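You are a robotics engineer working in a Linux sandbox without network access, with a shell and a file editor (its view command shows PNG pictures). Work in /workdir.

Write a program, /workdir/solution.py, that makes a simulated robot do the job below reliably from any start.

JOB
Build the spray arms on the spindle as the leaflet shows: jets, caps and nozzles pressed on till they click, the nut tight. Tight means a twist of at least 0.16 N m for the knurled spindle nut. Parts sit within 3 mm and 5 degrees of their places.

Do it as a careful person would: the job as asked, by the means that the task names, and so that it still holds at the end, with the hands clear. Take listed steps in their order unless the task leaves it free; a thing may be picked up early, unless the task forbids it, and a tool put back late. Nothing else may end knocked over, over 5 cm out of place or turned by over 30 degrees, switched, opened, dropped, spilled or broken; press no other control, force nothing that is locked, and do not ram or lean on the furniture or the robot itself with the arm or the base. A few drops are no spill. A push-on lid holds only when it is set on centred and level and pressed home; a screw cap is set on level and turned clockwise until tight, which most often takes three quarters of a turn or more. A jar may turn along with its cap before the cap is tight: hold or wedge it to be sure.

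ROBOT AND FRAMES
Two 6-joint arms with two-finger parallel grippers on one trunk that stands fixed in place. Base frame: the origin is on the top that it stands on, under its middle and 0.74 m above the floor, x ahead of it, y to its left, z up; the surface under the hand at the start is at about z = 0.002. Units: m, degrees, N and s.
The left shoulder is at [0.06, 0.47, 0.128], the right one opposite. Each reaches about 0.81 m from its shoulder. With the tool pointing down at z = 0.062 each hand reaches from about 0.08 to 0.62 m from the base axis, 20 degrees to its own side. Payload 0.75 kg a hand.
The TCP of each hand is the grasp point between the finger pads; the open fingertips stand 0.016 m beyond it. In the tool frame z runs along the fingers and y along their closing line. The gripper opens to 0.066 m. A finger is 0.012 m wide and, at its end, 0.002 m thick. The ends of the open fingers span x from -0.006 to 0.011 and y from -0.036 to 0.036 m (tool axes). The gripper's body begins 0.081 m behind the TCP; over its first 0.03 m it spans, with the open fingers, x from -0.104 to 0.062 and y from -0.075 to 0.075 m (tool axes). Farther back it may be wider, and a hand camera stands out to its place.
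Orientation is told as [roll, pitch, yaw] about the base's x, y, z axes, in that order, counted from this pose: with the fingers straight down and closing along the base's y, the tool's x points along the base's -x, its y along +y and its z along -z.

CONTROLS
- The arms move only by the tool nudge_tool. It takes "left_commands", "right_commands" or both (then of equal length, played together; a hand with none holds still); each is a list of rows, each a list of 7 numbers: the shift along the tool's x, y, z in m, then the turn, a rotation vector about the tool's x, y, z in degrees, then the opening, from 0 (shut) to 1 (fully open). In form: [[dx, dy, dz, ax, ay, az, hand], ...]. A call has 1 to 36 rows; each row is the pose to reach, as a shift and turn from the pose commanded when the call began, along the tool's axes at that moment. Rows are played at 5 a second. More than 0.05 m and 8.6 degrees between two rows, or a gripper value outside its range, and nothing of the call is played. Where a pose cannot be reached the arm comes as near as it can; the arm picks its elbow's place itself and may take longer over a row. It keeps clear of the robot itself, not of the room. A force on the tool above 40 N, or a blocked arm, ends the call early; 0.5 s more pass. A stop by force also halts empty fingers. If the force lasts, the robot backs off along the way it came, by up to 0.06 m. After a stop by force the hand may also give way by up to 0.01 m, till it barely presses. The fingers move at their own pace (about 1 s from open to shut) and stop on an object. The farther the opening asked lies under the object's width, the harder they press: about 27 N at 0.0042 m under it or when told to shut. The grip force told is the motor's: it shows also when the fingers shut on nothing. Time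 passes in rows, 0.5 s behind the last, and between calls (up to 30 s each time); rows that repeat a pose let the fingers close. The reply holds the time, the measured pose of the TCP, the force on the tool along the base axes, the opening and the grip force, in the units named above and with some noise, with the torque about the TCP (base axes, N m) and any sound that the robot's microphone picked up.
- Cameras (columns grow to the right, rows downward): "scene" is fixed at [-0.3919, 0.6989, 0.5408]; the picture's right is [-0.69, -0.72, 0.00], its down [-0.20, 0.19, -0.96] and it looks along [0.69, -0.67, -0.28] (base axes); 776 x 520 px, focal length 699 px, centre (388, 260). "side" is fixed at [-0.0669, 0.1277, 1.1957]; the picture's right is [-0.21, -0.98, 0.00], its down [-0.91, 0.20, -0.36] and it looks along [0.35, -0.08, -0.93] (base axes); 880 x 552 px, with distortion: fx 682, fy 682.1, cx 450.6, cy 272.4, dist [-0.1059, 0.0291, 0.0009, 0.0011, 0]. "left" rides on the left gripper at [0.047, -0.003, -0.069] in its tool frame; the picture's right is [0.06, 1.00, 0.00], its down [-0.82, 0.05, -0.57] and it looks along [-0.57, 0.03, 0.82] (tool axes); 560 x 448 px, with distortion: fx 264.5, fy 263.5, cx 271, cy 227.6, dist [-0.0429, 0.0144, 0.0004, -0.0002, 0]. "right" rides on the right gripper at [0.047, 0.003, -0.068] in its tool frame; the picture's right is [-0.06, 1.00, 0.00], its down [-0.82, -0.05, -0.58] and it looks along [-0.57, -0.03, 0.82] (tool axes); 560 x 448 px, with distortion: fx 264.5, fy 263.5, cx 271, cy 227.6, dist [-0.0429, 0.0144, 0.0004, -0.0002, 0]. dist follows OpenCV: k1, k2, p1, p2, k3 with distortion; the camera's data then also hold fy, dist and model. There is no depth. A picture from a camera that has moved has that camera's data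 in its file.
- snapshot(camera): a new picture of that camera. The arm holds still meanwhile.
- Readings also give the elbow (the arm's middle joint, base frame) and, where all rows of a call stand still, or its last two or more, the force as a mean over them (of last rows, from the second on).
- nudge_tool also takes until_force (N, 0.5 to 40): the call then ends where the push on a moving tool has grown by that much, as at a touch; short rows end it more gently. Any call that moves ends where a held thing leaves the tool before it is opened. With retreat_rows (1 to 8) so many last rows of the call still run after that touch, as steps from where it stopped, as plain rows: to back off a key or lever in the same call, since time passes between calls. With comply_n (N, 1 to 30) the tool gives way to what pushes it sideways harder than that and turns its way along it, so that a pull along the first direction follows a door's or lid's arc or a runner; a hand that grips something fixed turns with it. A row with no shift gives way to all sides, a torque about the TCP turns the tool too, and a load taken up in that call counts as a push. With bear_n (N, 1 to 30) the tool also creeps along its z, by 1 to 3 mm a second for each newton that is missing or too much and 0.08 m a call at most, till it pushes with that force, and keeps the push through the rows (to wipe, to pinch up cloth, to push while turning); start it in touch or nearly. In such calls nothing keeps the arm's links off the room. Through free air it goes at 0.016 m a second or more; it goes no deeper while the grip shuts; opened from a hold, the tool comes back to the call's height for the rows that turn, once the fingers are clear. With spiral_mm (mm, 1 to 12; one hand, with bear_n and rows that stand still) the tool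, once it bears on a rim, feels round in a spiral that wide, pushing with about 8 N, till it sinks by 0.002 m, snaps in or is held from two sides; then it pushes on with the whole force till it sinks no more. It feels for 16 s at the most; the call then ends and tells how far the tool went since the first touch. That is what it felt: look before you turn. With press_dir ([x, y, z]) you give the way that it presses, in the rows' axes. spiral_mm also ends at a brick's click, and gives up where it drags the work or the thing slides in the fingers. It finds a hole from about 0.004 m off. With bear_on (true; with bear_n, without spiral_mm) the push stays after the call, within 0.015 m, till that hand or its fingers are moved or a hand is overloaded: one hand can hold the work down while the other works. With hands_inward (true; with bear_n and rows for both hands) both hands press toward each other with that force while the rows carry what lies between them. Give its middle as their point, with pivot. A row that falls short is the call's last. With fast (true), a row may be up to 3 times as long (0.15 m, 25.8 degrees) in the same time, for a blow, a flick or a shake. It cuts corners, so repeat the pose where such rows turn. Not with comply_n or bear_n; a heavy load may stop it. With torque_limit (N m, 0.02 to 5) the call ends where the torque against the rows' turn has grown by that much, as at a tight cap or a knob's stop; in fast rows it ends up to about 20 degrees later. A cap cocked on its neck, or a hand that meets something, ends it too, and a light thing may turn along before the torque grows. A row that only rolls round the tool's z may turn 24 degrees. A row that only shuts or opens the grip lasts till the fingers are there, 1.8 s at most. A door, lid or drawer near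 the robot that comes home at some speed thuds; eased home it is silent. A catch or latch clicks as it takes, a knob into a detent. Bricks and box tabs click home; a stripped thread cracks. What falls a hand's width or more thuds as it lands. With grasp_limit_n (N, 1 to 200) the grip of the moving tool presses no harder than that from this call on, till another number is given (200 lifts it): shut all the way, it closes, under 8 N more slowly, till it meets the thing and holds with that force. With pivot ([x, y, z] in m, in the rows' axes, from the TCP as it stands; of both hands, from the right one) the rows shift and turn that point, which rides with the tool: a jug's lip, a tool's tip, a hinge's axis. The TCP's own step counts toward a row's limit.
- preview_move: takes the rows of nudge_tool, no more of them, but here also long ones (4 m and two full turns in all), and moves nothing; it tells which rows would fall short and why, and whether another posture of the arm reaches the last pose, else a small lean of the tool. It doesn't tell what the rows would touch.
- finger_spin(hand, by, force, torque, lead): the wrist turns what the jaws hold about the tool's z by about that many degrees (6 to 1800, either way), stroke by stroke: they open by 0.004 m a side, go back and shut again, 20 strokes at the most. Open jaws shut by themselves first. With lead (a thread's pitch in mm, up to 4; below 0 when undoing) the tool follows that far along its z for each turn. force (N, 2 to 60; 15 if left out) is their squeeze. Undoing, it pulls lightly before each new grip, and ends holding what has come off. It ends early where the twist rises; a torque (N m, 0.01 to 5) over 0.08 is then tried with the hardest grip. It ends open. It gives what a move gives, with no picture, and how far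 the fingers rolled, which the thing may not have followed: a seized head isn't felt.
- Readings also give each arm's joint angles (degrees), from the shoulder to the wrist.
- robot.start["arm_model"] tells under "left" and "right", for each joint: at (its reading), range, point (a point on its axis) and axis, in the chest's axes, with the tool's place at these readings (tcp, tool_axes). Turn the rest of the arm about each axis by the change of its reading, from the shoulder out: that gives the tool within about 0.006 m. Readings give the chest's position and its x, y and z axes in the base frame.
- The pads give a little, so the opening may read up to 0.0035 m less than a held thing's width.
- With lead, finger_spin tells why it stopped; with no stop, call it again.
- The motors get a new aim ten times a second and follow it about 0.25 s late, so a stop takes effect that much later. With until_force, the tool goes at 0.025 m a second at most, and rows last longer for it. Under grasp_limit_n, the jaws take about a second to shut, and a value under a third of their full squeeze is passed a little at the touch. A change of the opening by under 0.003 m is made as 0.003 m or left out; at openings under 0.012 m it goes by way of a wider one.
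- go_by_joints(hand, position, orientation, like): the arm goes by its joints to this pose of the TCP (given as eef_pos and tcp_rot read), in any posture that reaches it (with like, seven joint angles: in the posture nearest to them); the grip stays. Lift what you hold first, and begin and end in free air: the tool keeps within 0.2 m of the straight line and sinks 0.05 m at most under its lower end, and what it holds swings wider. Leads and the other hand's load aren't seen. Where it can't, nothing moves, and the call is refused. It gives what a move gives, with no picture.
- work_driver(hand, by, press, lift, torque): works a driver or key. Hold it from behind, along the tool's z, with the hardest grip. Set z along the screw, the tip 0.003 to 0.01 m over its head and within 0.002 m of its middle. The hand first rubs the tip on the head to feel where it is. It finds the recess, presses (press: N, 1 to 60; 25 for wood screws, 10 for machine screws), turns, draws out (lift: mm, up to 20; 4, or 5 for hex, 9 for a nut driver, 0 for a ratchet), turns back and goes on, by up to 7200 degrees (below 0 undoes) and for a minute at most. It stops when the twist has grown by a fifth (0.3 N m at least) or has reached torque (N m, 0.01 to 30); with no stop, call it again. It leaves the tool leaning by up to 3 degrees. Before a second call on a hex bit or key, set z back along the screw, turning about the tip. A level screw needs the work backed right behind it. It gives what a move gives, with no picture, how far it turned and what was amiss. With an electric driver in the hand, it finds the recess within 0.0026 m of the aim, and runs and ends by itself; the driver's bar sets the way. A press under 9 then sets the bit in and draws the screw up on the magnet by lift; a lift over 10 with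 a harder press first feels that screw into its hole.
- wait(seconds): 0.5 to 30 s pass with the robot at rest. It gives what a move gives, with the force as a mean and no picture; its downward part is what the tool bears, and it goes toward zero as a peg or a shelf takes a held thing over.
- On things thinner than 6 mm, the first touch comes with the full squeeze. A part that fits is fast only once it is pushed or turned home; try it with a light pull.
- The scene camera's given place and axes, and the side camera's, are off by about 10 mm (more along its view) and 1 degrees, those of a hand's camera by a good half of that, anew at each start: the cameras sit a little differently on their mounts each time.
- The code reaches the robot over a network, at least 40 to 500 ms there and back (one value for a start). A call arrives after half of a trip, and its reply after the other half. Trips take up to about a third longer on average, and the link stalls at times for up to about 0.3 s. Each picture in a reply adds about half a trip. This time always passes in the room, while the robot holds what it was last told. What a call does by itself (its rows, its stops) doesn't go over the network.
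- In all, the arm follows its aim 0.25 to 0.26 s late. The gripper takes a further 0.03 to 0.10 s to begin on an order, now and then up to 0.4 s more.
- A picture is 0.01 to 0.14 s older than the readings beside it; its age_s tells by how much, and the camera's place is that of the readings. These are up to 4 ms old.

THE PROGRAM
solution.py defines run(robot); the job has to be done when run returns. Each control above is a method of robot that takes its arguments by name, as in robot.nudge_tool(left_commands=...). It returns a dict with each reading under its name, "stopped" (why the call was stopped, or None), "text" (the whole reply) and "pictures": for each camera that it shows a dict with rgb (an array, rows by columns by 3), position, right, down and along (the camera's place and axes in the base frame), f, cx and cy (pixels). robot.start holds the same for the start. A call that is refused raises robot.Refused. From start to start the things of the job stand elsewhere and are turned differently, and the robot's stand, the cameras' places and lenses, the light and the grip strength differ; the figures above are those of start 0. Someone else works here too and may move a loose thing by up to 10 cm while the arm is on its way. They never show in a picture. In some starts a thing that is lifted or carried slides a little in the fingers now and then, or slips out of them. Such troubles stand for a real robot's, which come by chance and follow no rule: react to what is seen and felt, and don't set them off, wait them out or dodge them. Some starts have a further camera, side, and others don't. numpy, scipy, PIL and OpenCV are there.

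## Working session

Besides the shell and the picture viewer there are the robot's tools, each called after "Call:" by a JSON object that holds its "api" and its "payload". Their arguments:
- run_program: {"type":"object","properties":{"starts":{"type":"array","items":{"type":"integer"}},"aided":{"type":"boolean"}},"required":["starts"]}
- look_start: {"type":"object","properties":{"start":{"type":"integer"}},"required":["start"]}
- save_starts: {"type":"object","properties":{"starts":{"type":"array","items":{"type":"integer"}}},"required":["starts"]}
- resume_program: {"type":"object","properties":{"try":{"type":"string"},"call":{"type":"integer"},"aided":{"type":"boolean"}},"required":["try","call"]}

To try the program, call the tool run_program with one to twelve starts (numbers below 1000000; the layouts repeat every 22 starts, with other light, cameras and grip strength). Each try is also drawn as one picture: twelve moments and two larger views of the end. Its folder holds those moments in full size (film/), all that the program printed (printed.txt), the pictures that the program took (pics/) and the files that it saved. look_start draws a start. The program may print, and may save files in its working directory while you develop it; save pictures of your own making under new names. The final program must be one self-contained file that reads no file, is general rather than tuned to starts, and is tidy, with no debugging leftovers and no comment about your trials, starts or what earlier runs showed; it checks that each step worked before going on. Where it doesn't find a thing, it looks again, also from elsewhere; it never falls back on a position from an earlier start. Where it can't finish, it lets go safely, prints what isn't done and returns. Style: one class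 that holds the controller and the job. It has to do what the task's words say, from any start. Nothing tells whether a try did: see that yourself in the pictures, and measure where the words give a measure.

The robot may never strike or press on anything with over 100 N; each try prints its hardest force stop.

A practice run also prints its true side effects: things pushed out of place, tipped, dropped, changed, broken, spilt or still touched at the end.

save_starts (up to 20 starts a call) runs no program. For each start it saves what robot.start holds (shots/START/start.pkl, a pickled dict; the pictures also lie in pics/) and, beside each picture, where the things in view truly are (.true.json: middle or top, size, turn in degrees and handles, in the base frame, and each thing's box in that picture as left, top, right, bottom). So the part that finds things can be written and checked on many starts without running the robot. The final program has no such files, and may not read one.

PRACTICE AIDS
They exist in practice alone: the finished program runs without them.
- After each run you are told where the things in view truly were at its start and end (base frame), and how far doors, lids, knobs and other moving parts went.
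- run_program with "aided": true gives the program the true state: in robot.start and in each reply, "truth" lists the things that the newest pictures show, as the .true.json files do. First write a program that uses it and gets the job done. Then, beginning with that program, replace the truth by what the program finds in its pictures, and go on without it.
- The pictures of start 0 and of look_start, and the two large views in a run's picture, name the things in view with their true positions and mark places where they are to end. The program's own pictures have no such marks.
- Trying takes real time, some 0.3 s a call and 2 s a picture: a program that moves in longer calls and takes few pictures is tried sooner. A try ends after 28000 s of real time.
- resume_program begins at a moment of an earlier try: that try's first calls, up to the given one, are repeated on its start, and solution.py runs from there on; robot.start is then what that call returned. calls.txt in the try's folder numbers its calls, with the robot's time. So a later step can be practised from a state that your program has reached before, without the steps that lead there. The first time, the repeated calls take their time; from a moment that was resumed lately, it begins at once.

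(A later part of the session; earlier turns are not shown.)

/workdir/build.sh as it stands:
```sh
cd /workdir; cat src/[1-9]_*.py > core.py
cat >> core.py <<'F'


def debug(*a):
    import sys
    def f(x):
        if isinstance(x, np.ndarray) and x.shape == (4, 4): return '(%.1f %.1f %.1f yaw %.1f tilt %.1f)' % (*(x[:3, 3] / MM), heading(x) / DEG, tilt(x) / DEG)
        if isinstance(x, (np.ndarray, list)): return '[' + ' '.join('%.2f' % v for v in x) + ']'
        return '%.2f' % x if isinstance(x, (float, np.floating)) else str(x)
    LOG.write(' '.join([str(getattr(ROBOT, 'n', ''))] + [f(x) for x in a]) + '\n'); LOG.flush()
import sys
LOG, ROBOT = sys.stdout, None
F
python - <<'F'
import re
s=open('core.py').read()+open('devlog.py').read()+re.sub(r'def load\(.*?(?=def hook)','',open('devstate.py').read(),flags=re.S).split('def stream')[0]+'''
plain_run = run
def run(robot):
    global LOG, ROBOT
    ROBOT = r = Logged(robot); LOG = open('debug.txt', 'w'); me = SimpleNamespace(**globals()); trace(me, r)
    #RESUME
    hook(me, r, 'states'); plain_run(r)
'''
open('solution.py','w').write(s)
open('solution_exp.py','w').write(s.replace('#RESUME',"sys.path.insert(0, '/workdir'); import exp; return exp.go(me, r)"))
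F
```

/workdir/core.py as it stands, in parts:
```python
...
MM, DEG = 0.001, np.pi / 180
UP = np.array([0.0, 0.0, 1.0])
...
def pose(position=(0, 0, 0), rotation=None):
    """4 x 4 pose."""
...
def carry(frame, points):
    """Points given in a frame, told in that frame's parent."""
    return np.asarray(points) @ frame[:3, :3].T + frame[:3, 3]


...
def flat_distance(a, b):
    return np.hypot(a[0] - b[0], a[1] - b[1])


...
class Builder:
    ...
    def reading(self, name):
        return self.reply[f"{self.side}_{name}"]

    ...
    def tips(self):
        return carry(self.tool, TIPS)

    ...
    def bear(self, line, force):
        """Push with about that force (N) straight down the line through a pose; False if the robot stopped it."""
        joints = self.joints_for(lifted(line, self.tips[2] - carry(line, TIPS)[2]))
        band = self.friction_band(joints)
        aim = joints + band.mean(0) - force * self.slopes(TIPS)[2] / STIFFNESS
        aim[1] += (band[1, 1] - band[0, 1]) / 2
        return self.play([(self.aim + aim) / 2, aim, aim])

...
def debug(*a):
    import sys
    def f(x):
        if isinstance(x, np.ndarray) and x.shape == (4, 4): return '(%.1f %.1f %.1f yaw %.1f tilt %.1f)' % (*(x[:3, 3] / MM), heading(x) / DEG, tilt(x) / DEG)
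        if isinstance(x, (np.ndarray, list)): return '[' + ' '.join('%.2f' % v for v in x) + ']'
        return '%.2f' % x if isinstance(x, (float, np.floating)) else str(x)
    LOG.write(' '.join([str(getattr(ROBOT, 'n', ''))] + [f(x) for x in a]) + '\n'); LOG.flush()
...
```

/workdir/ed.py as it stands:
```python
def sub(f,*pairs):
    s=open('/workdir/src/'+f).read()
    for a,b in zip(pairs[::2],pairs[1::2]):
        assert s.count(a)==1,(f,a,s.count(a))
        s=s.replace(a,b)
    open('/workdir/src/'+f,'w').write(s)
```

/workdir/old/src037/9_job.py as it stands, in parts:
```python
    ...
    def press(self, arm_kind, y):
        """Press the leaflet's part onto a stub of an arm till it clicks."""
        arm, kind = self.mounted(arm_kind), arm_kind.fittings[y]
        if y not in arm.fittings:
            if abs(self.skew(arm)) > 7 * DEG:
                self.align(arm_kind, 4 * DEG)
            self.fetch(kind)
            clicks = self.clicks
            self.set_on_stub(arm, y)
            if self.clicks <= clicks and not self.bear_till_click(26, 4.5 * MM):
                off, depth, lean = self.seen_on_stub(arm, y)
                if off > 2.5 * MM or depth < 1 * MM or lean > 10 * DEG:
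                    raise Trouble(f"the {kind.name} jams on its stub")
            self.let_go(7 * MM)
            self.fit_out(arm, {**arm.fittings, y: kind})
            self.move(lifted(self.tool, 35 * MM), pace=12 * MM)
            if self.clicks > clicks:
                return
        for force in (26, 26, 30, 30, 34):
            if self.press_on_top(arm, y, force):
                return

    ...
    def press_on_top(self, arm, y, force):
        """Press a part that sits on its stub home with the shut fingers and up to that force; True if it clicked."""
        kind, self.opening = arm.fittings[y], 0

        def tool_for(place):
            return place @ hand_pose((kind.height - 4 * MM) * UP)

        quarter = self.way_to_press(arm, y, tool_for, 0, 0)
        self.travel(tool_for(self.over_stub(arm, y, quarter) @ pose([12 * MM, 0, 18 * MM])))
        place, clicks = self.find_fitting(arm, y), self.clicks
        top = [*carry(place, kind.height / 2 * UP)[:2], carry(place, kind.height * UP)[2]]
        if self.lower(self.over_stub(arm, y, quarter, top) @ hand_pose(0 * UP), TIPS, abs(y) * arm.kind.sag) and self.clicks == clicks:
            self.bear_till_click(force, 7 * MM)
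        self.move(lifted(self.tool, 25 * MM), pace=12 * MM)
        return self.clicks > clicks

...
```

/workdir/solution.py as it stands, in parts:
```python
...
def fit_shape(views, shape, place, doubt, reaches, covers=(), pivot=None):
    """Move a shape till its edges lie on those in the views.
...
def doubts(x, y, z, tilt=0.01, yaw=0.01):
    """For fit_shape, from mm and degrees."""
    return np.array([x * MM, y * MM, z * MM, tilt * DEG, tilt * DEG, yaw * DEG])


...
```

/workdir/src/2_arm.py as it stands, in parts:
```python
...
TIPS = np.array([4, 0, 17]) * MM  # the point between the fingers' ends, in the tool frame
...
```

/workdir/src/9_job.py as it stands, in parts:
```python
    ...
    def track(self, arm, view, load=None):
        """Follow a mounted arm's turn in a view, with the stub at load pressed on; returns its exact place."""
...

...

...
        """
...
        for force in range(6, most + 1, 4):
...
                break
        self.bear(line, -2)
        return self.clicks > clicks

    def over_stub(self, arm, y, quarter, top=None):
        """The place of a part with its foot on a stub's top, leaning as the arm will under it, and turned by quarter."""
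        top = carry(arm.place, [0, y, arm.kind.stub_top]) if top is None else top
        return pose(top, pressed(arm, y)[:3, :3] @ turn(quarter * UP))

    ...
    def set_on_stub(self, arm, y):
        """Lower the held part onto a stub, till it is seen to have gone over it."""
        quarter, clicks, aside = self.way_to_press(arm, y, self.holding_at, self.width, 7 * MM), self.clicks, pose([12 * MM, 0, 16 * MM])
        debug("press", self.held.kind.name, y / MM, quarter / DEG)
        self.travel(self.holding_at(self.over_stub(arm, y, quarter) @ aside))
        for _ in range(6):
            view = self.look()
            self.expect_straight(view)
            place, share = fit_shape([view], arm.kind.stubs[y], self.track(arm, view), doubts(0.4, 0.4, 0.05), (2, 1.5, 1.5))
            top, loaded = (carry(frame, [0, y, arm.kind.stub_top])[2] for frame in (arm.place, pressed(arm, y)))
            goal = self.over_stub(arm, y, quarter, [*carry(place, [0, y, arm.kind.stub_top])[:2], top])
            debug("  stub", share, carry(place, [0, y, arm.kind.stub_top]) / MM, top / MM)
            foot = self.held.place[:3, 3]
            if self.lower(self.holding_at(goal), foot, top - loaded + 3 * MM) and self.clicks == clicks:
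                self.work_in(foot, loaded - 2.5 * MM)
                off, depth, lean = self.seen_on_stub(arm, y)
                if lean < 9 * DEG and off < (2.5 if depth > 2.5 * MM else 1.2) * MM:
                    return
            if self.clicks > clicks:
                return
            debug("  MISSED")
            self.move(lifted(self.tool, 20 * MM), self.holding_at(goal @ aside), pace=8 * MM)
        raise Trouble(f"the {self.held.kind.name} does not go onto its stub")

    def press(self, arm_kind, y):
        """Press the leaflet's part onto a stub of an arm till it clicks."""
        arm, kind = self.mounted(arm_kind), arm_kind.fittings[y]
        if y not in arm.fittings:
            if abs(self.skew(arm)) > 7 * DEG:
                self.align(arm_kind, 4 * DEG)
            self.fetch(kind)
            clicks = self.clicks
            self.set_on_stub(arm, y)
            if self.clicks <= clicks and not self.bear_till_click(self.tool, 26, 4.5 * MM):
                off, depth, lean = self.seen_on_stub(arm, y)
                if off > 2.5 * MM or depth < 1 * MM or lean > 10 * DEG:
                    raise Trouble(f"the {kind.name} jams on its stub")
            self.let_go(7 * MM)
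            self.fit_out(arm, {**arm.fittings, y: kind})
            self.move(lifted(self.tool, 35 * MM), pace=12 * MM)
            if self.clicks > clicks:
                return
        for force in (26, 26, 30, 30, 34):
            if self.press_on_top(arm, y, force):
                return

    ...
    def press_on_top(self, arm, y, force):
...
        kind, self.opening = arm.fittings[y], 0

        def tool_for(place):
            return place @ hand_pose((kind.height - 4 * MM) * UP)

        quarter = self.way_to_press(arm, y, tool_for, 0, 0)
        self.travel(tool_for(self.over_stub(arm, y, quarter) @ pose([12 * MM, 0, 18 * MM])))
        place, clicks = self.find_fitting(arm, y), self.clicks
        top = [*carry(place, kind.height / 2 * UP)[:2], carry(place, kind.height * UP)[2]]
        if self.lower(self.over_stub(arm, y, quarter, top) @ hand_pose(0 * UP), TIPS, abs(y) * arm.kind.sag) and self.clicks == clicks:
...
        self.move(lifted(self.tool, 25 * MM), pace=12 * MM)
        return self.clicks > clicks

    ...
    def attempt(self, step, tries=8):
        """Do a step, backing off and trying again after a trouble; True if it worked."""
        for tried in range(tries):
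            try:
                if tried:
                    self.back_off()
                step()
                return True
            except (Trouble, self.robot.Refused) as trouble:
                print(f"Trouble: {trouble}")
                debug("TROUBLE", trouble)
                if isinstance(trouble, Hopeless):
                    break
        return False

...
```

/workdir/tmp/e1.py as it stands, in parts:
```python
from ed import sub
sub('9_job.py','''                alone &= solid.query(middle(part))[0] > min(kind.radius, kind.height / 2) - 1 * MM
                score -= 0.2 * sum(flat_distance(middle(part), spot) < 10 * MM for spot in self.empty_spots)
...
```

```bash
cd /workdir; python - <<'F'
import re
s=open('src/9_job.py').read()
a=s.index('    def bear_till_click'); b=s.index('    def over_stub')
s=s[:a]+'''    def bear_till_click(self, line, most, travel, steering=0.0):
        """Push down a line, harder step by step, up to a force and a travel or till the fingers slide aside; True if it clicked.

        With steering, the aim counters the fingers' drift from the line by so many times that drift for each newton.
        """
        clicks, height, centre = self.clicks, self.tips[2], carry(line, TIPS)
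        for force in range(6, most + 1, 4):
            going = self.bear(pose(steering * force * (centre - self.tips) * [1, 1, 0]) @ line, force)
            debug("  bear", force, self.tips / MM, self.reading("ft_force")[2], (self.tips - centre) / MM, self.clicks - clicks)
            if self.clicks > clicks or not going or self.tips[2] < height - travel or flat_distance(self.tips, centre) > 4.5 * MM:
                break
        self.bear(line, -2)
        return self.clicks > clicks

'''+s[b:]
open('src/9_job.py','w').write(s)
from ed import sub
sub('9_job.py','not self.bear_till_click(26, 4.5 * MM):','not self.bear_till_click(self.tool, 26, 4.5 * MM):',
'''            self.bear_till_click(force, 7 * MM, carry(place, kind.height * UP) - carry(arm.place, [0, y, 0]))
''','''            upright = (carry(arm.place, [0, y, 0]) - carry(place, kind.height * UP)) * [1, 1, 0]
            self.bear_till_click(pose(upright) @ self.tool, force, 7 * MM, steering=1 / 12)
''',
'''"""Press a part that sits on its stub home with the shut fingers and up to that force; True if it clicked."""''',
'''"""Press a part on its stub home with the shut fingers and up to that force, steering it upright; True if it clicked."""''')
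F
sed -i '/^GAIN = /d' src/2_arm.py; sh build.sh; python -c "import solution"
for s in 89 94 96; do echo == $s; grep -B14 -A22 -m1 "TROUBLE" runs/037_start$s/debug.txt | cut -c1-150; done
```

```text
== 89
147   down [0.11 -0.10 0.13] [0.60 1.20 4.10]
148   down [0.09 -0.03 1.01] [0.80 0.90 3.50]
149   down [0.42 0.36 0.40] [0.20 0.50 4.20]
153   on spindle 0.76 [0.10 -0.13 0.50] 0.95
153 pick wash arm (473.0 -75.2 0.2 yaw -1.1 tilt 0.3) 88.86 5.00 59.60
156   seen 0.87 (472.7 -75.4 0.2 yaw -1.1 tilt 0.3)
157     settle [0.10 -0.54 -1.72]
159   seen 0.83 (473.0 -75.5 0.1 yaw -1.1 tilt 0.1)
160     settle [-0.82 -1.16 -2.82]
161     settle [-0.11 -0.01 -0.61]
163   seen 0.77 (472.8 -75.3 0.1 yaw -1.2 tilt 0.1)
163   at grip [-0.16 -0.16 -1.06]
166   gripped 0.73 [3.20 0.33 18.19] [-4.41 0.18 -57.13] [0.15 -0.37 0.10]
169   held 0.71 [3.19 0.31 18.22] [-4.41 0.25 -57.13] 41.40
170 TROUBLE the wash arm has slipped out of the fingers
194   sighting wash arm 0.86 (480.7 -90.3 -0.1 yaw -19.9 tilt 0.3) True 0
194 found wash arm 0.86 (480.7 -90.3 -0.1 yaw -19.9 tilt 0.3)
194 pick wash arm (480.7 -90.3 -0.1 yaw -19.9 tilt 0.3) 70.09 5.00 59.60
197   seen 0.86 (480.2 -90.6 0.3 yaw -20.0 tilt 0.3)
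198     settle [0.51 -0.91 -2.40]
200   seen 0.82 (480.4 -90.9 0.1 yaw -19.9 tilt 0.1)
201     settle [-0.90 -1.10 -2.47]
203   seen 0.77 (480.1 -90.7 0.1 yaw -20.0 tilt 0.1)
203   at grip [-0.91 -1.22 -2.87]
206   gripped 0.72 [3.04 0.33 18.35] [-4.60 0.11 -57.11] [0.16 -0.37 0.04]
209   held 0.72 [3.02 0.34 18.34] [-4.45 0.12 -57.12] 41.40
212   held 0.73 [3.01 0.30 18.38] [-4.43 0.16 -57.12] 41.40
213     settle [-0.48 -0.14 0.38]
215   held 0.71 [2.99 0.31 18.38] [-4.39 0.13 -57.13] 41.40
216     settle [0.65 -1.02 -0.29]
218     settle [0.34 -0.28 -0.86]
219   down [-0.44 -0.70 -0.77] [1.40 -0.50 4.10]
220   down [-0.37 0.36 -0.55] [0.40 1.20 2.90]
221   down [-0.28 -0.18 -0.13] [0.60 -0.30 4.40]
225   on spindle 0.91 [-0.22 -0.38 0.44] -178.54
225 pick flushing cap (280.2 -140.8 0.2 yaw -0.0 tilt 0.7) 0.00 0.00 37.80
228   seen 0.86 (280.2 -140.5 0.2 yaw 0.0 tilt 1.1)
== 94
131   down [0.79 -0.10 0.32] [1.40 1.00 4.90]
132   down [0.53 0.04 0.40] [2.60 1.40 5.40]
133   down [-0.43 0.41 0.05] [1.70 0.70 5.30]
137   on spindle 0.70 [-0.06 0.26 0.03] -1.48
137 pick wash arm (497.6 -46.8 0.1 yaw 0.0 tilt 0.0) 90.05 20.00 59.60
140   seen 0.80 (497.3 -46.9 0.5 yaw -0.1 tilt 0.2)
141     settle [0.10 -0.27 -2.01]
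143   seen 0.69 (497.1 -46.9 0.4 yaw -0.0 tilt 0.3)
144     settle [-1.18 -1.00 -2.99]
145     settle [0.09 0.02 -0.17]
147   seen 0.59 (497.1 -47.2 1.6 yaw -0.1 tilt 0.5)
147   at grip [0.03 -0.19 -1.20]
150   gripped 0.65 [6.70 0.77 20.21] [-19.52 -0.16 -53.87] [0.46 0.07 0.31]
153   SHIFT 0.15 [0.01 -0.06 -9.39] [-18.94 -0.42 -54.07]
153 TROUBLE the wash arm does not sit right in the fingers
177   sighting wash arm 0.81 (502.5 -48.0 0.1 yaw -3.5 tilt 0.1) True 0
177 found wash arm 0.81 (502.5 -48.0 0.1 yaw -3.5 tilt 0.1)
177   sighting wash arm 0.37 (504.3 -16.2 0.2 yaw -3.3 tilt 0.4) True 0
177 pick wash arm (502.5 -48.0 0.1 yaw -3.5 tilt 0.1) 86.51 20.00 59.60
180   seen 0.76 (502.0 -47.9 0.6 yaw -3.6 tilt 0.2)
181     settle [-1.27 0.27 -3.88]
182     settle [-1.25 0.78 -0.64]
184   seen 0.72 (501.9 -47.8 0.4 yaw -3.6 tilt 0.4)
185     settle [-0.49 -0.42 -3.38]
186     settle [-0.78 0.00 -0.72]
188   seen 0.66 (502.2 -47.6 0.3 yaw -3.7 tilt 0.7)
188   at grip [-1.15 0.01 -1.43]
191   gripped 0.65 [5.91 0.68 20.58] [-19.12 0.09 -54.01] [-0.22 -0.02 0.16]
194   held 0.62 [5.96 0.62 20.54] [-19.22 0.22 -53.97] 41.30
197   held 0.64 [5.92 0.65 20.59] [-19.18 0.13 -53.99] 41.30
198     settle [-0.48 -0.71 -1.37]
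200   held 0.60 [5.91 0.66 20.60] [-19.17 0.09 -53.99] 41.30
201     settle [-0.65 -0.71 -1.03]
206     settle [-0.32 -0.05 -0.85]
207   down [-0.07 -0.08 -0.46] [1.40 0.40 3.40]
208   down [-0.38 -0.11 -0.54] [0.20 -1.30 5.20]
209   down [-0.56 0.75 -0.02] [2.00 0.00 3.90]
== 96
153     settle [-0.11 -0.40 0.18]
154   down [0.02 -0.20 0.40] [0.80 2.10 6.20]
155   down [-0.38 0.38 1.05] [0.70 0.80 4.00]
156   down [0.23 -0.10 0.82] [1.20 0.70 4.20]
160   on spindle 0.72 [-0.24 -0.17 0.33] 1.48
160 pick wash arm (467.9 -65.7 -0.1 yaw 0.8 tilt 0.1) 90.78 10.00 59.60
163   seen 0.80 (467.3 -65.8 0.3 yaw 0.7 tilt 0.2)
164     settle [0.09 -1.63 -1.69]
166   seen 0.68 (467.2 -65.9 0.1 yaw 0.7 tilt 0.5)
167     settle [-1.05 -0.55 -1.37]
169   seen 0.69 (467.3 -66.3 0.6 yaw 0.8 tilt 0.3)
169   at grip [-1.27 -0.60 -1.99]
172   gripped 0.67 [4.69 0.65 19.20] [-9.70 0.17 -56.47] [0.22 -0.05 -0.07]
175   SHIFT 0.18 [-0.14 -0.31 -10.46] [-11.79 -0.10 -56.07]
175 TROUBLE the wash arm does not sit right in the fingers
199   sighting wash arm 0.79 (470.7 -66.0 0.3 yaw 2.1 tilt 0.1) True 0
199 found wash arm 0.79 (470.7 -66.0 0.3 yaw 2.1 tilt 0.1)
199 pick wash arm (470.7 -66.0 0.3 yaw 2.1 tilt 0.1) -87.93 0.00 59.60
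202   seen 0.78 (471.1 -66.8 0.2 yaw 2.1 tilt 0.1)
203     settle [0.27 -0.45 -1.50]
205   seen 0.75 (471.4 -66.8 0.4 yaw 2.1 tilt 0.1)
206     settle [-1.72 0.01 -3.79]
207     settle [-0.11 -1.94 -2.75]
208     settle [-0.74 0.12 -1.20]
210   seen 0.73 (471.5 -66.8 0.3 yaw 2.0 tilt 0.2)
210   at grip [-0.83 0.14 -1.29]
213   gripped 0.70 [3.67 0.70 21.40] [-0.07 -0.31 -57.29] [0.15 0.00 -0.02]
216   held 0.70 [3.67 0.80 21.45] [-0.16 -0.53 -57.29] 41.00
219   held 0.69 [3.65 0.69 21.48] [-0.12 -0.30 -57.29] 41.00
220     settle [-0.88 0.19 -0.56]
222   held 0.67 [3.66 0.70 21.45] [-0.14 -0.30 -57.29] 41.00
223     settle [0.46 -0.59 -0.33]
224   down [-0.85 0.56 0.20] [1.50 1.30 3.00]
225   down [0.75 -0.34 -0.10] [1.00 0.50 3.80]
226   down [0.62 -0.17 -1.44] [1.10 -0.30 4.80]
230   on spindle 0.82 [0.03 -0.44 0.26] 1.32
231 pick flushing cap (97.6 -78.9 -1.1 yaw -0.0 tilt 2.5) 0.00 0.00 37.80
```

```bash
cd /workdir; cat src/3_vision.py src/4_calib.py
```

```text
# ---------------------------------------------------------------- fitting shapes to pictures

def project(view, points):
    """Pixels of points, and whether each lies in the picture."""
    local = (points - view.camera[:3, 3]) @ view.camera[:3, :3]
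    x, y = local[..., 0] / np.maximum(local[..., 2], 1e-3), local[..., 1] / np.maximum(local[..., 2], 1e-3)
    k1, k2, p1, p2, k3 = view.dist
    r2 = np.minimum(x * x + y * y, 4.0)
    gain = 1 + r2 * (k1 + r2 * (k2 + r2 * k3))
    u = view.lens[0, 0] * (x * gain + 2 * p1 * x * y + p2 * (r2 + 2 * x * x)) + view.lens[0, 2]
    v = view.lens[1, 1] * (y * gain + 2 * p2 * x * y + p1 * (r2 + 2 * y * y)) + view.lens[1, 2]
    rows, columns = view.lab.shape[:2]
    return np.stack([u, v], -1), (local[..., 2] > 0.01) & (u > 3) & (u < columns - 4) & (v > 3) & (v < rows - 4)


def sample(image, pixels):
    """Bilinear samples of an image at a 2-D array of pixels."""
    return cv2.remap(image, pixels.astype(np.float32), None, cv2.INTER_LINEAR, borderMode=cv2.BORDER_REPLICATE)


def cone(z0, z1, r0, r1=None, x=0.0, y=0.0, rims=(True, True)):
    """Upright truncated cone, sizes in mm."""
    return SimpleNamespace(round=True, x=x * MM, y=y * MM, z0=z0 * MM, z1=z1 * MM, a=r0 * MM,
                           b=(r0 if r1 is None else r1) * MM, rims=rims)


def circle(z, r, x=0.0, y=0.0):
    """Mouth of a bore, in the foot or up to a chamfer's depth under the top; sizes in mm."""
    return cone(z, z, r, x=x, y=y, rims=(False, True))


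def box(z0, z1, half_x, half_y, x=0.0, y=0.0, rims=(True, True)):
    """Upright box, sizes in mm."""
    return SimpleNamespace(round=False, x=x * MM, y=y * MM, z0=z0 * MM, z1=z1 * MM, a=half_x * MM, b=half_y * MM, rims=rims)


def hidden(shape, points, eye, margin=-0.15 * MM):
    """Whether a shape, grown by a margin, stands between the points and the eye (all in its frame)."""
    rays = eye - points
    rays = np.where(np.abs(rays) < 1e-9, 1e-9, rays)
    result = np.zeros(len(points), bool)
    for solid in shape:
        if solid.z1 - solid.z0 < 0.5 * MM:
            continue
        start = points - [solid.x, solid.y, 0]
        ends = (np.array([[solid.z0 - margin], [solid.z1 + margin]]) - start[:, 2]) / rays[:, 2]
        near, far = np.maximum(ends.min(0), 0), np.minimum(ends.max(0), 1)
        if solid.round:
            slope = (solid.b - solid.a) / (solid.z1 - solid.z0)
            radius, growth = solid.a + margin + slope * (start[:, 2] - solid.z0), slope * rays[:, 2]
            a = rays[:, 0] ** 2 + rays[:, 1] ** 2 - growth ** 2
            b = start[:, 0] * rays[:, 0] + start[:, 1] * rays[:, 1] - radius * growth
            c = start[:, 0] ** 2 + start[:, 1] ** 2 - radius ** 2
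            steps = np.array([near, far, np.clip(-b / np.maximum(a, 1e-12), near, far)])
            result |= (near < far) & ((a * steps ** 2 + 2 * b * steps + c).min(0) < 0)
        else:
            for axis, half in enumerate((solid.a + margin, solid.b + margin)):
                ends = (np.array([[-half], [half]]) - start[:, axis]) / rays[:, axis]
                near, far = np.maximum(near, ends.min(0)), np.minimum(far, ends.max(0))
            result |= near < far
    return result


def outline(shape, eye, step):
    """Points and tangents of a shape's edges as seen from the eye (all in its frame)."""
    points, tangents, sunk = [], [], []

    def line(start, end):
        start, span = np.array(start), np.subtract(end, start)
        length = np.linalg.norm(span)
        count = int(np.clip(length / step, 1, 40))
        points.append(start + span * ((np.arange(count) + 0.5) / count)[:, None])
        tangents.append(np.tile(span / length, (count, 1)))

    for solid in shape:
        centre = np.array([solid.x, solid.y, 0])
        if solid.round:
            x, y, z = eye - centre
            for sharp, height, radius in zip(solid.rims, (solid.z0, solid.z1), (solid.a, solid.b)):
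                angle = np.linspace(0, 2 * np.pi, int(np.clip(2 * np.pi * radius / step, 10, 48)), endpoint=False)
                if not sharp:
                    angle = angle[(x * np.cos(angle) + y * np.sin(angle) < radius) & (height > solid.z0)]
                points.append(centre + np.stack([radius * np.cos(angle), radius * np.sin(angle), 0 * angle + height], 1))
                tangents.append(np.stack([-np.sin(angle), np.cos(angle), 0 * angle], 1))
            if solid.z1 - solid.z0 > 1.5 * MM:
                cosine = (solid.a + (solid.b - solid.a) * (z - solid.z0) / (solid.z1 - solid.z0)) / max(np.hypot(x, y), 1e-6)
                for sign in (-1, 1) if abs(cosine) < 0.95 else ():
                    angle = np.arctan2(y, x) + sign * np.arccos(cosine)
                    out = np.array([np.cos(angle), np.sin(angle), 0])
                    line(centre + solid.a * out + [0, 0, solid.z0], centre + solid.b * out + [0, 0, solid.z1])
        else:
            corners = centre + np.array([[1, 1, 0], [-1, 1, 0], [-1, -1, 0], [1, -1, 0]]) * [solid.a, solid.b, 0]
            for k in range(4):
                for wanted, z in zip(solid.rims, (solid.z0, solid.z1)):
                    if wanted:
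                        line(corners[k - 1] + [0, 0, z], corners[k] + [0, 0, z])
                if solid.z1 - solid.z0 > 20 * MM:
                    line(corners[k] + [0, 0, solid.z0], corners[k] + [0, 0, solid.z1])
        sunk += [solid.z0 == solid.z1 > 0] * (sum(map(len, points)) - len(sunk))
    points, tangents = np.vstack(points), np.vstack(tangents)
    keep = ~hidden(shape, points + 1.5 * MM * np.outer(sunk, UP), eye)
    return points[keep], tangents[keep]


def surface(shape, step):
    """Points all over a shape's sides and tops, about a step apart."""
    def spread(low, high):
        return np.linspace(low, high, int((high - low) / step) + 2)

    points = []
    for solid in shape:
        if solid.round:
            rings = [(np.interp(z, (solid.z0, solid.z1), (solid.a, solid.b)), z) for z in spread(solid.z0, solid.z1)]
            for radius, z in rings + [(radius, solid.z1) for radius in spread(0, solid.b)[:-1]]:
                angles = np.linspace(0, 2 * np.pi, int(2 * np.pi * radius / step) + 8, endpoint=False)
                points.append(np.stack([solid.x + radius * np.cos(angles), solid.y + radius * np.sin(angles), 0 * angles + z], 1))
        else:
            x, y, z = np.meshgrid(spread(-solid.a, solid.a), spread(-solid.b, solid.b), spread(solid.z0, solid.z1))
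            outer = (np.abs(x) == solid.a) | (np.abs(y) == solid.b) | (z == solid.z1)
            points.append(np.stack([x + solid.x, y + solid.y, z], -1)[outer])
    return np.vstack(points)


def uncovered(view, points, pixels, covers):
    """Whether neither the fingers nor any of the covering things stand before the points."""
    free = sample(view.fingers, pixels[None])[0] == 0
    for cover in covers:
        back = inverse(cover.place)
        free &= ~hidden(cover.shape, carry(back, points), carry(back, view.camera[:3, 3]), 0.4 * MM)
    return free


def edge_points(view, shape, place, covers=()):
    """The edge points of a placed shape that a view can show: points (in the shape's frame), pixels and normals."""
    eye = carry(inverse(place), view.camera[:3, 3])
    points, tangents = outline(shape, eye, 3 * np.linalg.norm(eye) / view.lens[0, 0])
    world = carry(place, points)
    pixels, keep = project(view, world)
    along = project(view, carry(place, points + 0.2 * MM * tangents))[0] - pixels
    normals = along[:, ::-1] * [1, -1] / (np.linalg.norm(along, axis=1, keepdims=True) + 1e-9)
    if keep.any():
        keep &= uncovered(view, world, pixels, covers)
    return points[keep], pixels[keep], normals[keep]


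def find_edges(view, pixels, normals, reach):
    """Distance along each normal to the likeliest edge within reach (px), and that edge's strength."""
    steps = np.arange(-reach - 1.5, reach + 1.51, 0.5)
    line = pixels[:, None] + steps[:, None] * normals[:, None]
    side = normals[:, None, ::-1] * [1, -1]
    colour = (sample(view.lab, line) + sample(view.lab, line + side) + sample(view.lab, line - side)) / 3
    slope = np.linalg.norm(colour[:, 3:] - colour[:, :-3], axis=2)
    steps = (steps[3:] + steps[:-3]) / 2
    left, middle, right = slope[:, :-2], slope[:, 1:-1], slope[:, 2:]
    score = np.sqrt(middle) * ((middle >= left) & (middle > right)) * np.exp(-0.5 * (steps[1:-1] / reach) ** 2)
    rows, best = np.arange(len(pixels)), score.argmax(1)
    left, middle, right = left[rows, best], middle[rows, best], right[rows, best]
    shift = 0.25 * (right - left) / np.maximum(2 * middle - left - right, 1e-6)
    return steps[1:-1][best] + np.clip(shift, -0.25, 0.25), middle * (score[rows, best] > 0)


def edge_scores(view, pixels, reach):
    """For each row of pixels, how well they lie on edges; reach holds the steps across those edges."""
    across, lengthwise = (np.linalg.norm(sample(view.lab, pixels + step) - sample(view.lab, pixels - step), axis=2)
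                          for step in (reach, reach[:, ::-1] * [1, -1]))
    return ((across - lengthwise) / (across + lengthwise + 6)).mean(1)


def slide_shape(views, shape, place, span, covers=()):
    """The place, shifted level by up to span, at which most of a shape's edge points lie on edges."""
    shifts = np.mgrid[-10:11, -10:11].reshape(2, -1).T * span / 10
    score = np.zeros(len(shifts))
    for view in views:
        points, pixels, normals = edge_points(view, shape, place, covers)
        if len(points) >= 4:
            slopes = np.array([project(view, carry(place, points) + MM * unit)[0] - pixels for unit in np.eye(3)[:2]]) / MM
            score += edge_scores(view, pixels + np.tensordot(shifts, slopes, 1), max(1.0, 0.06 * span * np.abs(slopes).max()) * normals)
    return pose([*shifts[np.argmax(score - 1e-3 * np.linalg.norm(shifts, axis=1))], 0]) @ place


def swing_shape(view, shape, place, span, covers):
    """The place, turned about its axis by up to span, at which most of a shape's edge points lie on edges."""
    ranked = [(-1.0, place)]
    for coarse in np.arange(-span, span + DEG, 6 * DEG):
        points, _, normals = edge_points(view, shape, place @ pose(rotation=turn(coarse * UP)), covers)
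        outer = np.hypot(*points[:, :2].T) > 25 * MM
        if outer.sum() >= 20:
            places = [place @ pose(rotation=turn((coarse + fine) * UP)) for fine in np.arange(-3, 3, 0.2) * DEG]
            pixels = np.array([project(view, carry(turned, points[outer]))[0] for turned in places])
            ranked += zip(edge_scores(view, pixels, 2 * normals[outer]), places)
    return max(ranked, key=lambda pair: pair[0])[1]


def fit_shape(views, shape, place, doubt, reaches, covers=(), pivot=None):
    """Move a shape till its edges lie on those in the views.

    doubt holds how far off the given place may be: three lengths along its parent's axes, and three angles about them,
    round a pivot or else its own origin.
    Returns the new place and the share of the shape's edge points that found an edge there.
    """
    state, share = np.zeros(6), 0.0
    weight, pivot = np.diag(1 / np.square(doubt)), place[:3, 3] if pivot is None else pivot

    def placed(change):
        return pose(pivot + change[:3], turn(change[3:])) @ pose(-pivot) @ place

    for reach in reaches:
        slopes, gaps, strengths = [], [], []
        for view in views:
            points, pixels, normals = edge_points(view, shape, placed(state), covers)
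            if len(points) < 4:
                continue
            gap, strength = find_edges(view, pixels, normals, reach)
            moved = [project(view, carry(placed(state + 1e-5 * unit), points))[0] for unit in np.eye(6)]
            slopes.append(((np.array(moved) - pixels) * normals).sum(2).T / 1e-5)
            gaps.append(gap)
            strengths.append(strength)
        if not gaps:
            return place, 0.0
        slope, gap, strength = np.vstack(slopes), np.concatenate(gaps), np.concatenate(strengths)
        trust = np.clip((strength - 1.5) / 8, 0, 1)
        step = np.zeros(6)
        for scale in np.geomspace(reach, max(reach / 4, 0.4), 6):
            pull = trust / (1 + ((gap - slope @ step) / scale) ** 2) / max(scale, 1) ** 2
            step = np.linalg.solve(slope.T @ (slope * pull[:, None]) + weight, slope.T @ (pull * gap) - weight @ state)
        state += step
        share = np.mean((np.abs(gap - slope @ step) < 0.8) & (strength > 2.5))
    return placed(state), share


def blot(mask, view, solid, place):
    """Mark in a mask where a placed solid covers a view."""
    pixels = project(view, carry(place, surface([solid], solid.a / 2)))[0]
    cv2.fillConvexPoly(mask, cv2.convexHull(np.int32(pixels)), 255)


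def finger_mask(view, mount):
    """Where the fingers cover a view."""
    mask = np.zeros(view.rgb.shape[:2], np.uint8)
    corners = np.array([[-1, 0, 17], [9.5, 0, 17], [9.5, 2, 17], [23, 19, -38], [30, 70, -45], [-40, 70, -66], [-14, 4, -66]])
    for side in (-1, 1):
        local = carry(inverse(mount), (corners * MM + [0, view.width / 2, 0]) * [1, side, 1])
        cv2.fillPoly(mask, [np.int32((local / local[:, 2:]) @ view.lens[:2].T)], 255)
    return cv2.dilate(mask, np.ones((9, 9), np.uint8))


# ---------------------------------------------------------------- calibrating arm and camera

def rays_through(view, pixels):
    """Directions of pixels in the camera's frame, with z = 1."""
    flat = cv2.undistortPoints(np.reshape(pixels, (-1, 1, 2)).astype(float), view.lens, view.dist)[:, 0]
    return np.c_[flat, np.ones(len(flat))]


def matched_rays(views):
    """Spots that two views both show: the views' numbers and the rays in each."""
    sift, found = cv2.SIFT_create(1500, contrastThreshold=0.02, enable_precise_upscale=True), []
    for view in views:
        spots, looks = sift.detectAndCompute(cv2.cvtColor(view.rgb, cv2.COLOR_RGB2GRAY), 255 - view.fingers)
        small = np.array([spot.size < 9 for spot in spots], bool)
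        if small.sum() > 10:
            looks = np.sqrt(looks[small] / looks[small].sum(1, keepdims=True))
            found.append((rays_through(view, [spot.pt for spot in spots])[small], looks))
        else:
            found.append(None)
    result = []
    for i, j in combinations([k for k in range(len(views)) if found[k]], 2):
        likeness = found[i][1] @ found[j][1].T
        best, (second, first) = likeness.argmax(1), np.partition(likeness, -2, axis=1)[:, -2:].T
        a, b = found[i][0], found[j][0][best]
        keep = (1 - first < 0.55 * (1 - second)) & (likeness.argmax(0)[best] == np.arange(len(best)))
        keep &= np.linalg.norm(a - b, axis=1) > 0.01
        if keep.sum() >= 10:
            chosen = np.flatnonzero(keep)[::keep.sum() // 150 + 1]
            result.append((np.full(len(chosen), i), np.full(len(chosen), j), a[chosen], b[chosen]))
    return [np.concatenate(column) for column in zip(*result)]


def ray_gaps(cameras, first, second, a, b):
    """By what angle each pair of rays fails to meet."""
    a, b = np.einsum("nij,nj->ni", cameras[first, :3, :3], a), np.einsum("nij,nj->ni", cameras[second, :3, :3], b)
    base = cameras[second, :3, 3] - cameras[first, :3, 3]
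    across_a, across_b = np.cross(base, a), np.cross(base, b)
    size = (np.cross(across_a, cameras[second, :3, 2]) ** 2 + np.cross(across_b, cameras[first, :3, 2]) ** 2).sum(1)
    return (across_a * b).sum(1) / np.sqrt(size + 1e-12)


def meeting_points(cameras, first, second, a, b):
    """The points in the room at which pairs of rays meet at a fair angle."""
    good = np.abs(ray_gaps(cameras, first, second, a, b)) < 0.1 * DEG
    a, b = np.einsum("nij,nj->ni", cameras[first, :3, :3], a), np.einsum("nij,nj->ni", cameras[second, :3, :3], b)
    across = np.cross(a, b)
    depth = (np.cross(cameras[second, :3, 3] - cameras[first, :3, 3], b) * across).sum(1) / (across ** 2 + 1e-12).sum(1)
    good &= (depth > 0.05) & (np.linalg.norm(across, axis=1) > 0.12 * np.linalg.norm(a, axis=1) * np.linalg.norm(b, axis=1))
    return (cameras[first, :3, 3] + depth[:, None] * a)[good]
```

```bash
cd /workdir; sed -n 120,240p src/5_find.py; cat src/6_plan.py src/7_survey.py
```

```text
def likeness(lab, colour):
    """How well Lab colours match a part's, from 0 to 1."""
    tint = saturations(lab)
    if isinstance(colour, str):
        shade = (lab[..., 0] - 35) / 60 if colour == "white" else (55 - lab[..., 0]) / 22
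        return np.nan_to_num(np.clip(shade, 0, 1) * np.exp(-(np.abs(tint) / 0.18) ** 4))
    tint = tint * np.exp(-1j * colour[0] * DEG) / colour[1]
    return np.nan_to_num(np.exp(-(np.minimum(tint.real - 1, 0) / 0.45) ** 4 - (np.angle(tint) / (17 * DEG)) ** 4))


def peaks(score, count, least):
    """The cells of a score's highest peaks."""
    cells = np.argwhere((score == maximum_filter(score, 11)) & (score > least))
    return [tuple(cell) for cell in cells[np.argsort(-score[tuple(cells.T)])[:count]]]


def spots_by_colour(picture, kind):
    """Where a patch of a round part's colour and size stands out."""
    away = np.hypot(*np.mgrid[-13:14, -13:14]) * CELL
    inside = (away < 0.85 * kind.radius) & (away > 7 * MM if kind is RING else True)
    outside = (away > kind.radius + 2 * MM) & (away < kind.radius + 8 * MM)
    bore = away < 4 * MM if kind is RING else outside
    score = cv2.filter2D(likeness(picture, kind.colour), -1, inside / inside.sum() - 0.5 * (outside / outside.sum() + bore / bore.sum()))
    return [pose(BENCH[cell] * [1, 1, 0]) for cell in peaks(score * FREE_BENCH, kind.count + 10, 0.08)]


def spots_by_outline(picture, kind, lie):
    """Where, and turned how, the edges run as those of a long thing do that lies like this."""
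    slopes = cv2.Sobel(picture, -1, 0, 1) + 1j * cv2.Sobel(picture, -1, 1, 0)
    field = np.nan_to_num((slopes ** 2).sum(2))
    field /= np.abs(field) + 30 ** 2
    field = [cv2.GaussianBlur(half, None, 1) for half in (field.real, field.imag)]
    points, tangents = outline(kind.shape[:3], carry(inverse(lie), 10 * UP), 4 * MM)
    points, tangents = carry(lie, points), tangents @ lie[:3, :3].T
    yaws, scores = np.arange(-90, 90, 2.5) * DEG, []
    for yaw in yaws:
        cells = np.round(points @ turn(yaw * UP).T / CELL).astype(int) + 85
        pattern = np.zeros((171, 171), complex)
        pattern[cells[:, 0], cells[:, 1]] = -((tangents[:, 0] + 1j * tangents[:, 1]) * np.exp(1j * yaw)) ** 2 / len(points)
        scores.append(cv2.filter2D(field[0], -1, pattern.real) + cv2.filter2D(field[1], -1, pattern.imag))
    best = np.argmax(scores, 0)
    return [pose(BENCH[cell] * [1, 1, 0], turn(yaws[best[cell]] * UP)) @ lie for cell in peaks(np.max(scores, 0), 6, 0.1)]


def colour_share(views, kind, place, covers=()):
    """How much of a placed part shows its colour."""
    if kind.colour is None:
        return 1.0
    angles = np.arange(12) * 30 * DEG
    points = carry(place, [[0.7 * kind.radius * np.cos(angle), 0.7 * kind.radius * np.sin(angle), share * kind.height]
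                           for angle in angles for share in (0.5, 0.8)])
    shares = []
    for view in views:
        pixels, shown = project(view, points)
        shown &= uncovered(view, points, pixels, covers)
        shares += list(likeness(sample(view.lab, pixels[None])[0], kind.colour)[shown])
    return np.mean(shares) if len(shares) >= 8 else 0.0


def crispness(views, kind, place, covers):
    """How well a placed thing's edges stand out in the views, from 0 to 1."""
    edges = [(view, *edge_points(view, kind.shape, place, covers)[1:]) for view in views]
    total = sum(len(pixels) * edge_scores(view, pixels[None], 1.5 * normals)[0] for view, pixels, normals in edges if len(pixels))
    return np.clip(total / (0.4 * max(sum(len(pixels) for _, pixels, _ in edges), 20)), 0, 1)


def nearest_views(views, point, count=6):
    """The views that show a point from nearest."""
    shown = []
    for view in views:
        pixel, inside = project(view, point[None])
        if inside[0] and not sample(view.fingers, pixel[None])[0, 0] and np.linalg.norm(view.camera[:3, 3] - point) < 0.48:
            shown.append(view)
    return sorted(shown, key=lambda view: np.linalg.norm(view.camera[:3, 3] - point))[:count]


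def locate(views, kind, place, span, covers):
    """The true place of a thing that lies within span of a guess, and how sure that is, from 0 to 1."""
    place = slide_shape(views, kind.shape, place, span, covers)
    if kind.colour is None:
        doubt, reaches = doubts(2, 2, 2, tilt=4 if on_its_side(place) else 0.5, yaw=3), (6, 4, 2.5, 1.5)
    else:
        doubt, reaches = doubts(2, 2, 1, tilt=5, yaw=15 if on_its_side(place) else 0.01), (4, 2.5, 1.5, 1.5)
    place, share = fit_shape(views, kind.shape, place, doubt, reaches, covers)
    return place, share * crispness(views, kind, place, covers) * min(1.0, 2 * colour_share(views, kind, place, covers))


def likeliest(views, kind, guesses, span, covers):
    """Locate a thing from several guesses, and keep the result that explains the most."""
    def worth(result):
        return result[1] ** 2 * sum(len(edge_points(view, kind.shape, result[0], covers)[0]) for view in views)

    return max((locate(views, kind, guess, span, covers) for guess in guesses), key=worth)


def lying(kind, yaw):
    """The place of a part that lies on its side at the origin."""
    rotation = turn(yaw * UP) @ turn([0, -np.pi / 2, 0])
    return pose(kind.radius * UP - rotation[:, 2] * kind.height / 2, rotation)


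def ways_to_lie(kind, spot):
    """The places that a fallen round part may have at a spot: on its head, or on its side."""
    ways = [] if kind in (RING, WASHER, SLEEVE) else [pose(spot + kind.height * UP, DOWNWARD)]
    return ways + [pose(spot) @ lying(kind, yaw) for yaw in np.arange(0, 360, 30) * DEG]


def sightings(views, picture, kind, covers, fallen=False):
    """The places where a thing of that kind seems to be, each with a score from 0 to 1, the best first."""
    lies, found = [pose()] + [lying(kind, yaw) for yaw in (0, np.pi) if fallen], []
    for spot in spots_by_colour(picture, kind) if kind.colour else sum((spots_by_outline(picture, kind, lie) for lie in lies), []):
        near = nearest_views(views, spot[:3, 3] + 10 * MM * UP, 4 if fallen else 6)
        ways = [spot] + (ways_to_lie(kind, spot[:3, 3]) if fallen and kind.colour else [])
        place, score = likeliest(near, kind, ways, (26 if on_its_side(spot) else 15) * MM, covers)
        found.append((score * min(1.0, 0.5 + 0.25 * len(near)), place))
    found.sort(key=lambda sighting: -sighting[0])
    return [(score, place) for k, (score, place) in enumerate(found)
            if all(flat_distance(place[:3, 3], other[:3, 3]) > kind.radius for _, other in found[:k])]


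# ---------------------------------------------------------------- keeping clear

# The hand, in mm along the tool's axes; "back" counts from the fingers' ends.
FINGER_BACK, FINGER_FRONT, FINGER_REAR, FINGER_THICKNESS = np.array([[0, 55, 70, 89], [-1, -20, -27, -27], [9.5, 24, 30, 30],
                                                                     [2.5, 20, 23, 30]]) * MM
HAND_BLOCKS = np.array([[[-32, -78, 89], [32, 78, 135]], [[35, -18, 78], [64, 18, 120]],
                        [[-106, -28, 103], [0, 28, 180]], [[-35, -35, 135], [35, 35, 240]]]) * MM
ROBOT_BASES = np.vstack([surface([cone(0, 12, 108), cone(12, 90, 72)], 6 * MM) + SHOULDERS["right"] * [1, 1, 0],
                         surface([cone(0, 100, 48), cone(100, 300, 25, x=-15)], 6 * MM)])


def leaflet(points, eye):
    """A slab in the place of the printed sheet that stands among these points, facing the eye; a list of one, or of none."""
    points = points[(points[:, 2] > 0.04) & (points[:, 2] < 0.4) & (np.linalg.norm(points - eye, axis=1) < 1.1)]
    if len(points) < 200:
        return []
    trios = points[np.random.default_rng(0).integers(len(points), size=(200, 3))]
    normals = np.cross(trios[:, 1] - trios[:, 0], trios[:, 2] - trios[:, 0]) + 1e-12
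    normals /= np.linalg.norm(normals, axis=1, keepdims=True)
    within = np.abs(normals @ points.T - (normals * trios[:, 0]).sum(1, keepdims=True)) < 2 * MM
    sheet = points[within[np.argmax(within.sum(1) * (np.abs(normals[:, 2]) < 0.9))]]
    sheet = sheet[cKDTree(sheet).query(sheet, 15)[0][:, -1] < 20 * MM]
    if len(sheet) < 100:
        return []
    normal = np.linalg.svd(sheet - sheet.mean(0), full_matrices=False)[2][2]
    normal *= np.sign(normal @ (eye - sheet[0]))
    level = np.cross(UP, normal) / np.linalg.norm(np.cross(UP, normal))
    frame = pose(sheet.mean(0), np.array([level, np.cross(normal, level), normal]).T)
    low, high = np.percentile(carry(inverse(frame), sheet)[:, :2] / MM, [0.2, 99.8], axis=0) + [[-16, 0], [16, 25]]
    low[1] = -frame[2, 3] / frame[2, 1] / MM
    return [thing(None, frame, [box(-25, 1, *(high - low) / 2, *(high + low) / 2)], 7 * MM)]


def clutter(picture, known):
    """Points over the brightly coloured patches of the bench that belong to none of the known points."""
    coloured = cv2.erode(np.uint8(np.nan_to_num(np.abs(saturations(picture))) > 0.45), np.ones((2, 2)))[::2, ::2] > 0
    cells = BENCH[::2, ::2][coloured]
    cells = cells[cKDTree(known[:, :2]).query(cells[:, :2])[0] > 14 * MM]
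    return np.vstack([cells, cells + 18 * MM * UP])


def plain_cells(picture, centre):
    """The cells of the bench that lie well within the even, unbroken surface round a point."""
    colours, away = np.nan_to_num(picture), np.linalg.norm(BENCH - centre, axis=2)
    plain = np.linalg.norm((colours - np.median(colours[away < 0.13], axis=0)) * [0.4, 1, 1], axis=2) < 8
    margin = cv2.distanceTransform(np.uint8(plain), cv2.DIST_L2, 3) * CELL
    patches = cv2.connectedComponents(np.uint8(margin > 5 * MM))[1]
    return BENCH[np.isin(patches, patches[away < 0.2]) & (margin > 22 * MM) & (away < 0.29)][::5] * [1, 1, 0]


def block_gap(points, low, high):
    """Distance of the nearest point from a block; below zero inside it."""
    beyond = np.maximum(low - points, points - high)
    return (np.linalg.norm(np.maximum(beyond, 0), axis=1) + np.minimum(beyond.max(1), 0)).min(initial=1.0)


def hand_gap(points, tool, opening):
    """How far the hand at this pose keeps from the points, and its body from the bench."""
    local = carry(inverse(tool), points) * [1, 1, -1] + TIPS[2] * UP
    local = local[np.abs(local - 0.1 * UP).max(1) < 0.15]
    front, rear, thickness = (np.interp(local[:, 2], FINGER_BACK, size) for size in (FINGER_FRONT, FINGER_REAR, FINGER_THICKNESS))
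    zero = 0 * front
    finger = block_gap(np.c_[local[:, 0], np.abs(local[:, 1]) - opening / 2, local[:, 2]],
                       np.c_[front, zero, zero], np.c_[rear, thickness, zero + FINGER_BACK[-1]])
    lowest = carry(tool, np.array([[-106, 0, -88], [64, 0, -61]]) * MM)[:, 2].min()
    return min(finger, lowest, *(block_gap(local, *block) for block in HAND_BLOCKS))


def forearm_gap(points, base, joints):
    elbow, wrist = carry(base, chain(joints)[1][[2, 4]])
    shares = np.clip((points - elbow) @ (wrist - elbow) / FOREARM ** 2, 0, 1)
    return np.linalg.norm(points - elbow - shares[:, None] * (wrist - elbow), axis=1).min(initial=1.0) - 30 * MM


# ---------------------------------------------------------------- controller and job

# Where the hand looks over the bench from: x, y, z of its fingers' ends (m), yaw and lean (degrees).
SURVEY = [(0.22, -0.47, 0.24, 0, -10), (0.32, -0.50, 0.22, 0, 0), (0.36, -0.47, 0.15, 15, 30), (0.42, -0.48, 0.22, 10, 10),
          (0.38, -0.42, 0.22, 80, 0), (0.32, -0.45, 0.25, 45, 15), (0.44, -0.36, 0.22, 0, 10), (0.30, -0.36, 0.30, -20, 15),
          (0.18, -0.33, 0.22, 0, -10), (0.10, -0.29, 0.23, 30, -5), (0.12, -0.20, 0.22, 0, -10), (0.24, -0.22, 0.23, 0, 0),
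          (0.33, -0.22, 0.23, 0, 0), (0.30, -0.25, 0.33, 0, 25), (0.43, -0.22, 0.23, 10, 12), (0.36, -0.14, 0.23, -75, 0),
          (0.33, -0.10, 0.24, -45, 15), (0.41, -0.08, 0.21, 15, 20), (0.41, -0.06, 0.16, -10, 25), (0.38, -0.02, 0.20, 50, 22),
          (0.30, 0.02, 0.20, 55, 20), (0.31, -0.06, 0.21, 0, 5), (0.22, -0.06, 0.21, 0, 0), (0.15, -0.10, 0.21, 0, -5),
          (0.20, -0.16, 0.23, 100, 0), (0.25, -0.30, 0.23, 150, 0)]
SURVEYS = {"right": SURVEY,
           "left": [(x, -y, max(z, 0.2), -yaw, lean) for x, y, z, yaw, lean in SURVEY[1:8] + SURVEY[11:23]]
           + [(0.20, -0.04, 0.22, -55, 15), (0.26, -0.07, 0.21, -75, 25), (0.33, -0.05, 0.21, -90, 20)]}

# What the leaflet puts on the spindle, from below.
STACK = [RING, WASH_ARM, SLEEVE, RING, RINSE_ARM, WASHER]
SURE = 0.5  # the score from which a thing counts as seen
PADS = TIPS - 4 * MM * UP  # the middle of the grip, in the tool frame


def seat_height(count):
    """How high the stack is with so many parts."""
    return COLLAR_TOP + sum(round(kind.height, 3) for kind in STACK[:count])


def crosswise(kind, place):
    """Whether a part at that place in the tool's frame is an arm that runs between the fingers."""
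    return bool(kind.stubs) and abs(place[1, 1]) < 0.7


def centred_in_fingers(kind, place):
    """A part's place in the tool's frame, once the fingers have closed on it."""
    axis = place[:3, 2] * [1, 0, 1] / np.hypot(place[0, 2], place[2, 2])
    centre = carry(place, kind.height / 2 * UP) * [1, 0, 1] + [0, 0.7 * MM, 0]
    rotation = np.array([np.cross([0, 1, 0], axis), [0, 1, 0], axis]).T
    return pose(centre - axis * kind.height / 2, rotation @ turn(np.pi / 2 * crosswise(kind, place) * UP))
```

```bash
cd /workdir; python - <<'F'
from ed import sub
sub('9_job.py','''            place, share = fit_shape([view], arm.kind.stubs[y], self.track(arm, view), doubts(0.4, 0.4, 0.05), (2, 1.5, 1.5))
''','''            place = fit_shape([view], arm.kind.stubs[y], self.track(arm, view), doubts(0.4, 0.4, 0.05), (2, 1.5, 1.5))[0]
''','debug("  stub", share, carry','debug("  stub", carry',
'except (Trouble, self.robot.Refused) as trouble:','except (Trouble, self.robot.Refused, ValueError, cv2.error) as trouble:')
F
cat > final.sh <<'F'
cd /workdir; cat src/[1-9]_*.py | grep -v -E '^\s*debug\(' > final.py
python - <<'P'
import ast,re,builtins
s=open('final.py').read(); t=ast.parse(s)
assert 'debug' not in s
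for f in ast.walk(t):
    if isinstance(f,ast.FunctionDef):
        st={n.id for n in ast.walk(f) if isinstance(n,ast.Name) and isinstance(n.ctx,ast.Store)}|{a.arg for a in f.args.args}
        ld={n.id for n in ast.walk(f) if isinstance(n,ast.Name) and isinstance(n.ctx,ast.Load)}
        if st-ld-{'_','self'}: print('unused in',f.name,st-ld-{'_','self'})
        if len(re.findall(r'\b'+f.name+r'\b',s))<2: print('never called',f.name)
for n in t.body:
    if isinstance(n,(ast.Assign,ast.Import,ast.ImportFrom)):
        names=[x.id for x in ast.walk(n) if isinstance(x,ast.Name) and isinstance(x.ctx,ast.Store)] if isinstance(n,ast.Assign) else [a.asname or a.name for a in n.names]
        for x in names:
            if len(re.findall(r'\b'+x+r'\b',s))<2: print('unused global',x)
for a in set(re.findall(r'self\.(\w+)',s)):
    if len(re.findall(r'\b'+a+r'\b',s))<2: print('attr once',a)
print(len(s.splitlines()),'lines; longest',max(map(len,s.splitlines())))
P
F
sh final.sh; awk 'length>140' final.py; sh build.sh; python -c "import solution, final"
```

```text
never called __init__
1781 lines; longest 142
        ways = [(2 * abs(heading(tool)) + abs(heading(tool) - heading(self.tool)), yaw) for yaw, tool in tools.items() if self.reaches(tool)]
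        starts = [foot @ pose(rotation=turn(11 * DEG * axis)) for axis in np.array([[0, 0, 0], [1, 0, 0], [-1, 0, 0], [0, 1, 0], [0, -1, 0]])]
            ways = [(side, quarter) for side in (-1, 1) for quarter in (-np.pi / 2, np.pi / 2) if self.reaches(astride(side, quarter, error))]
```

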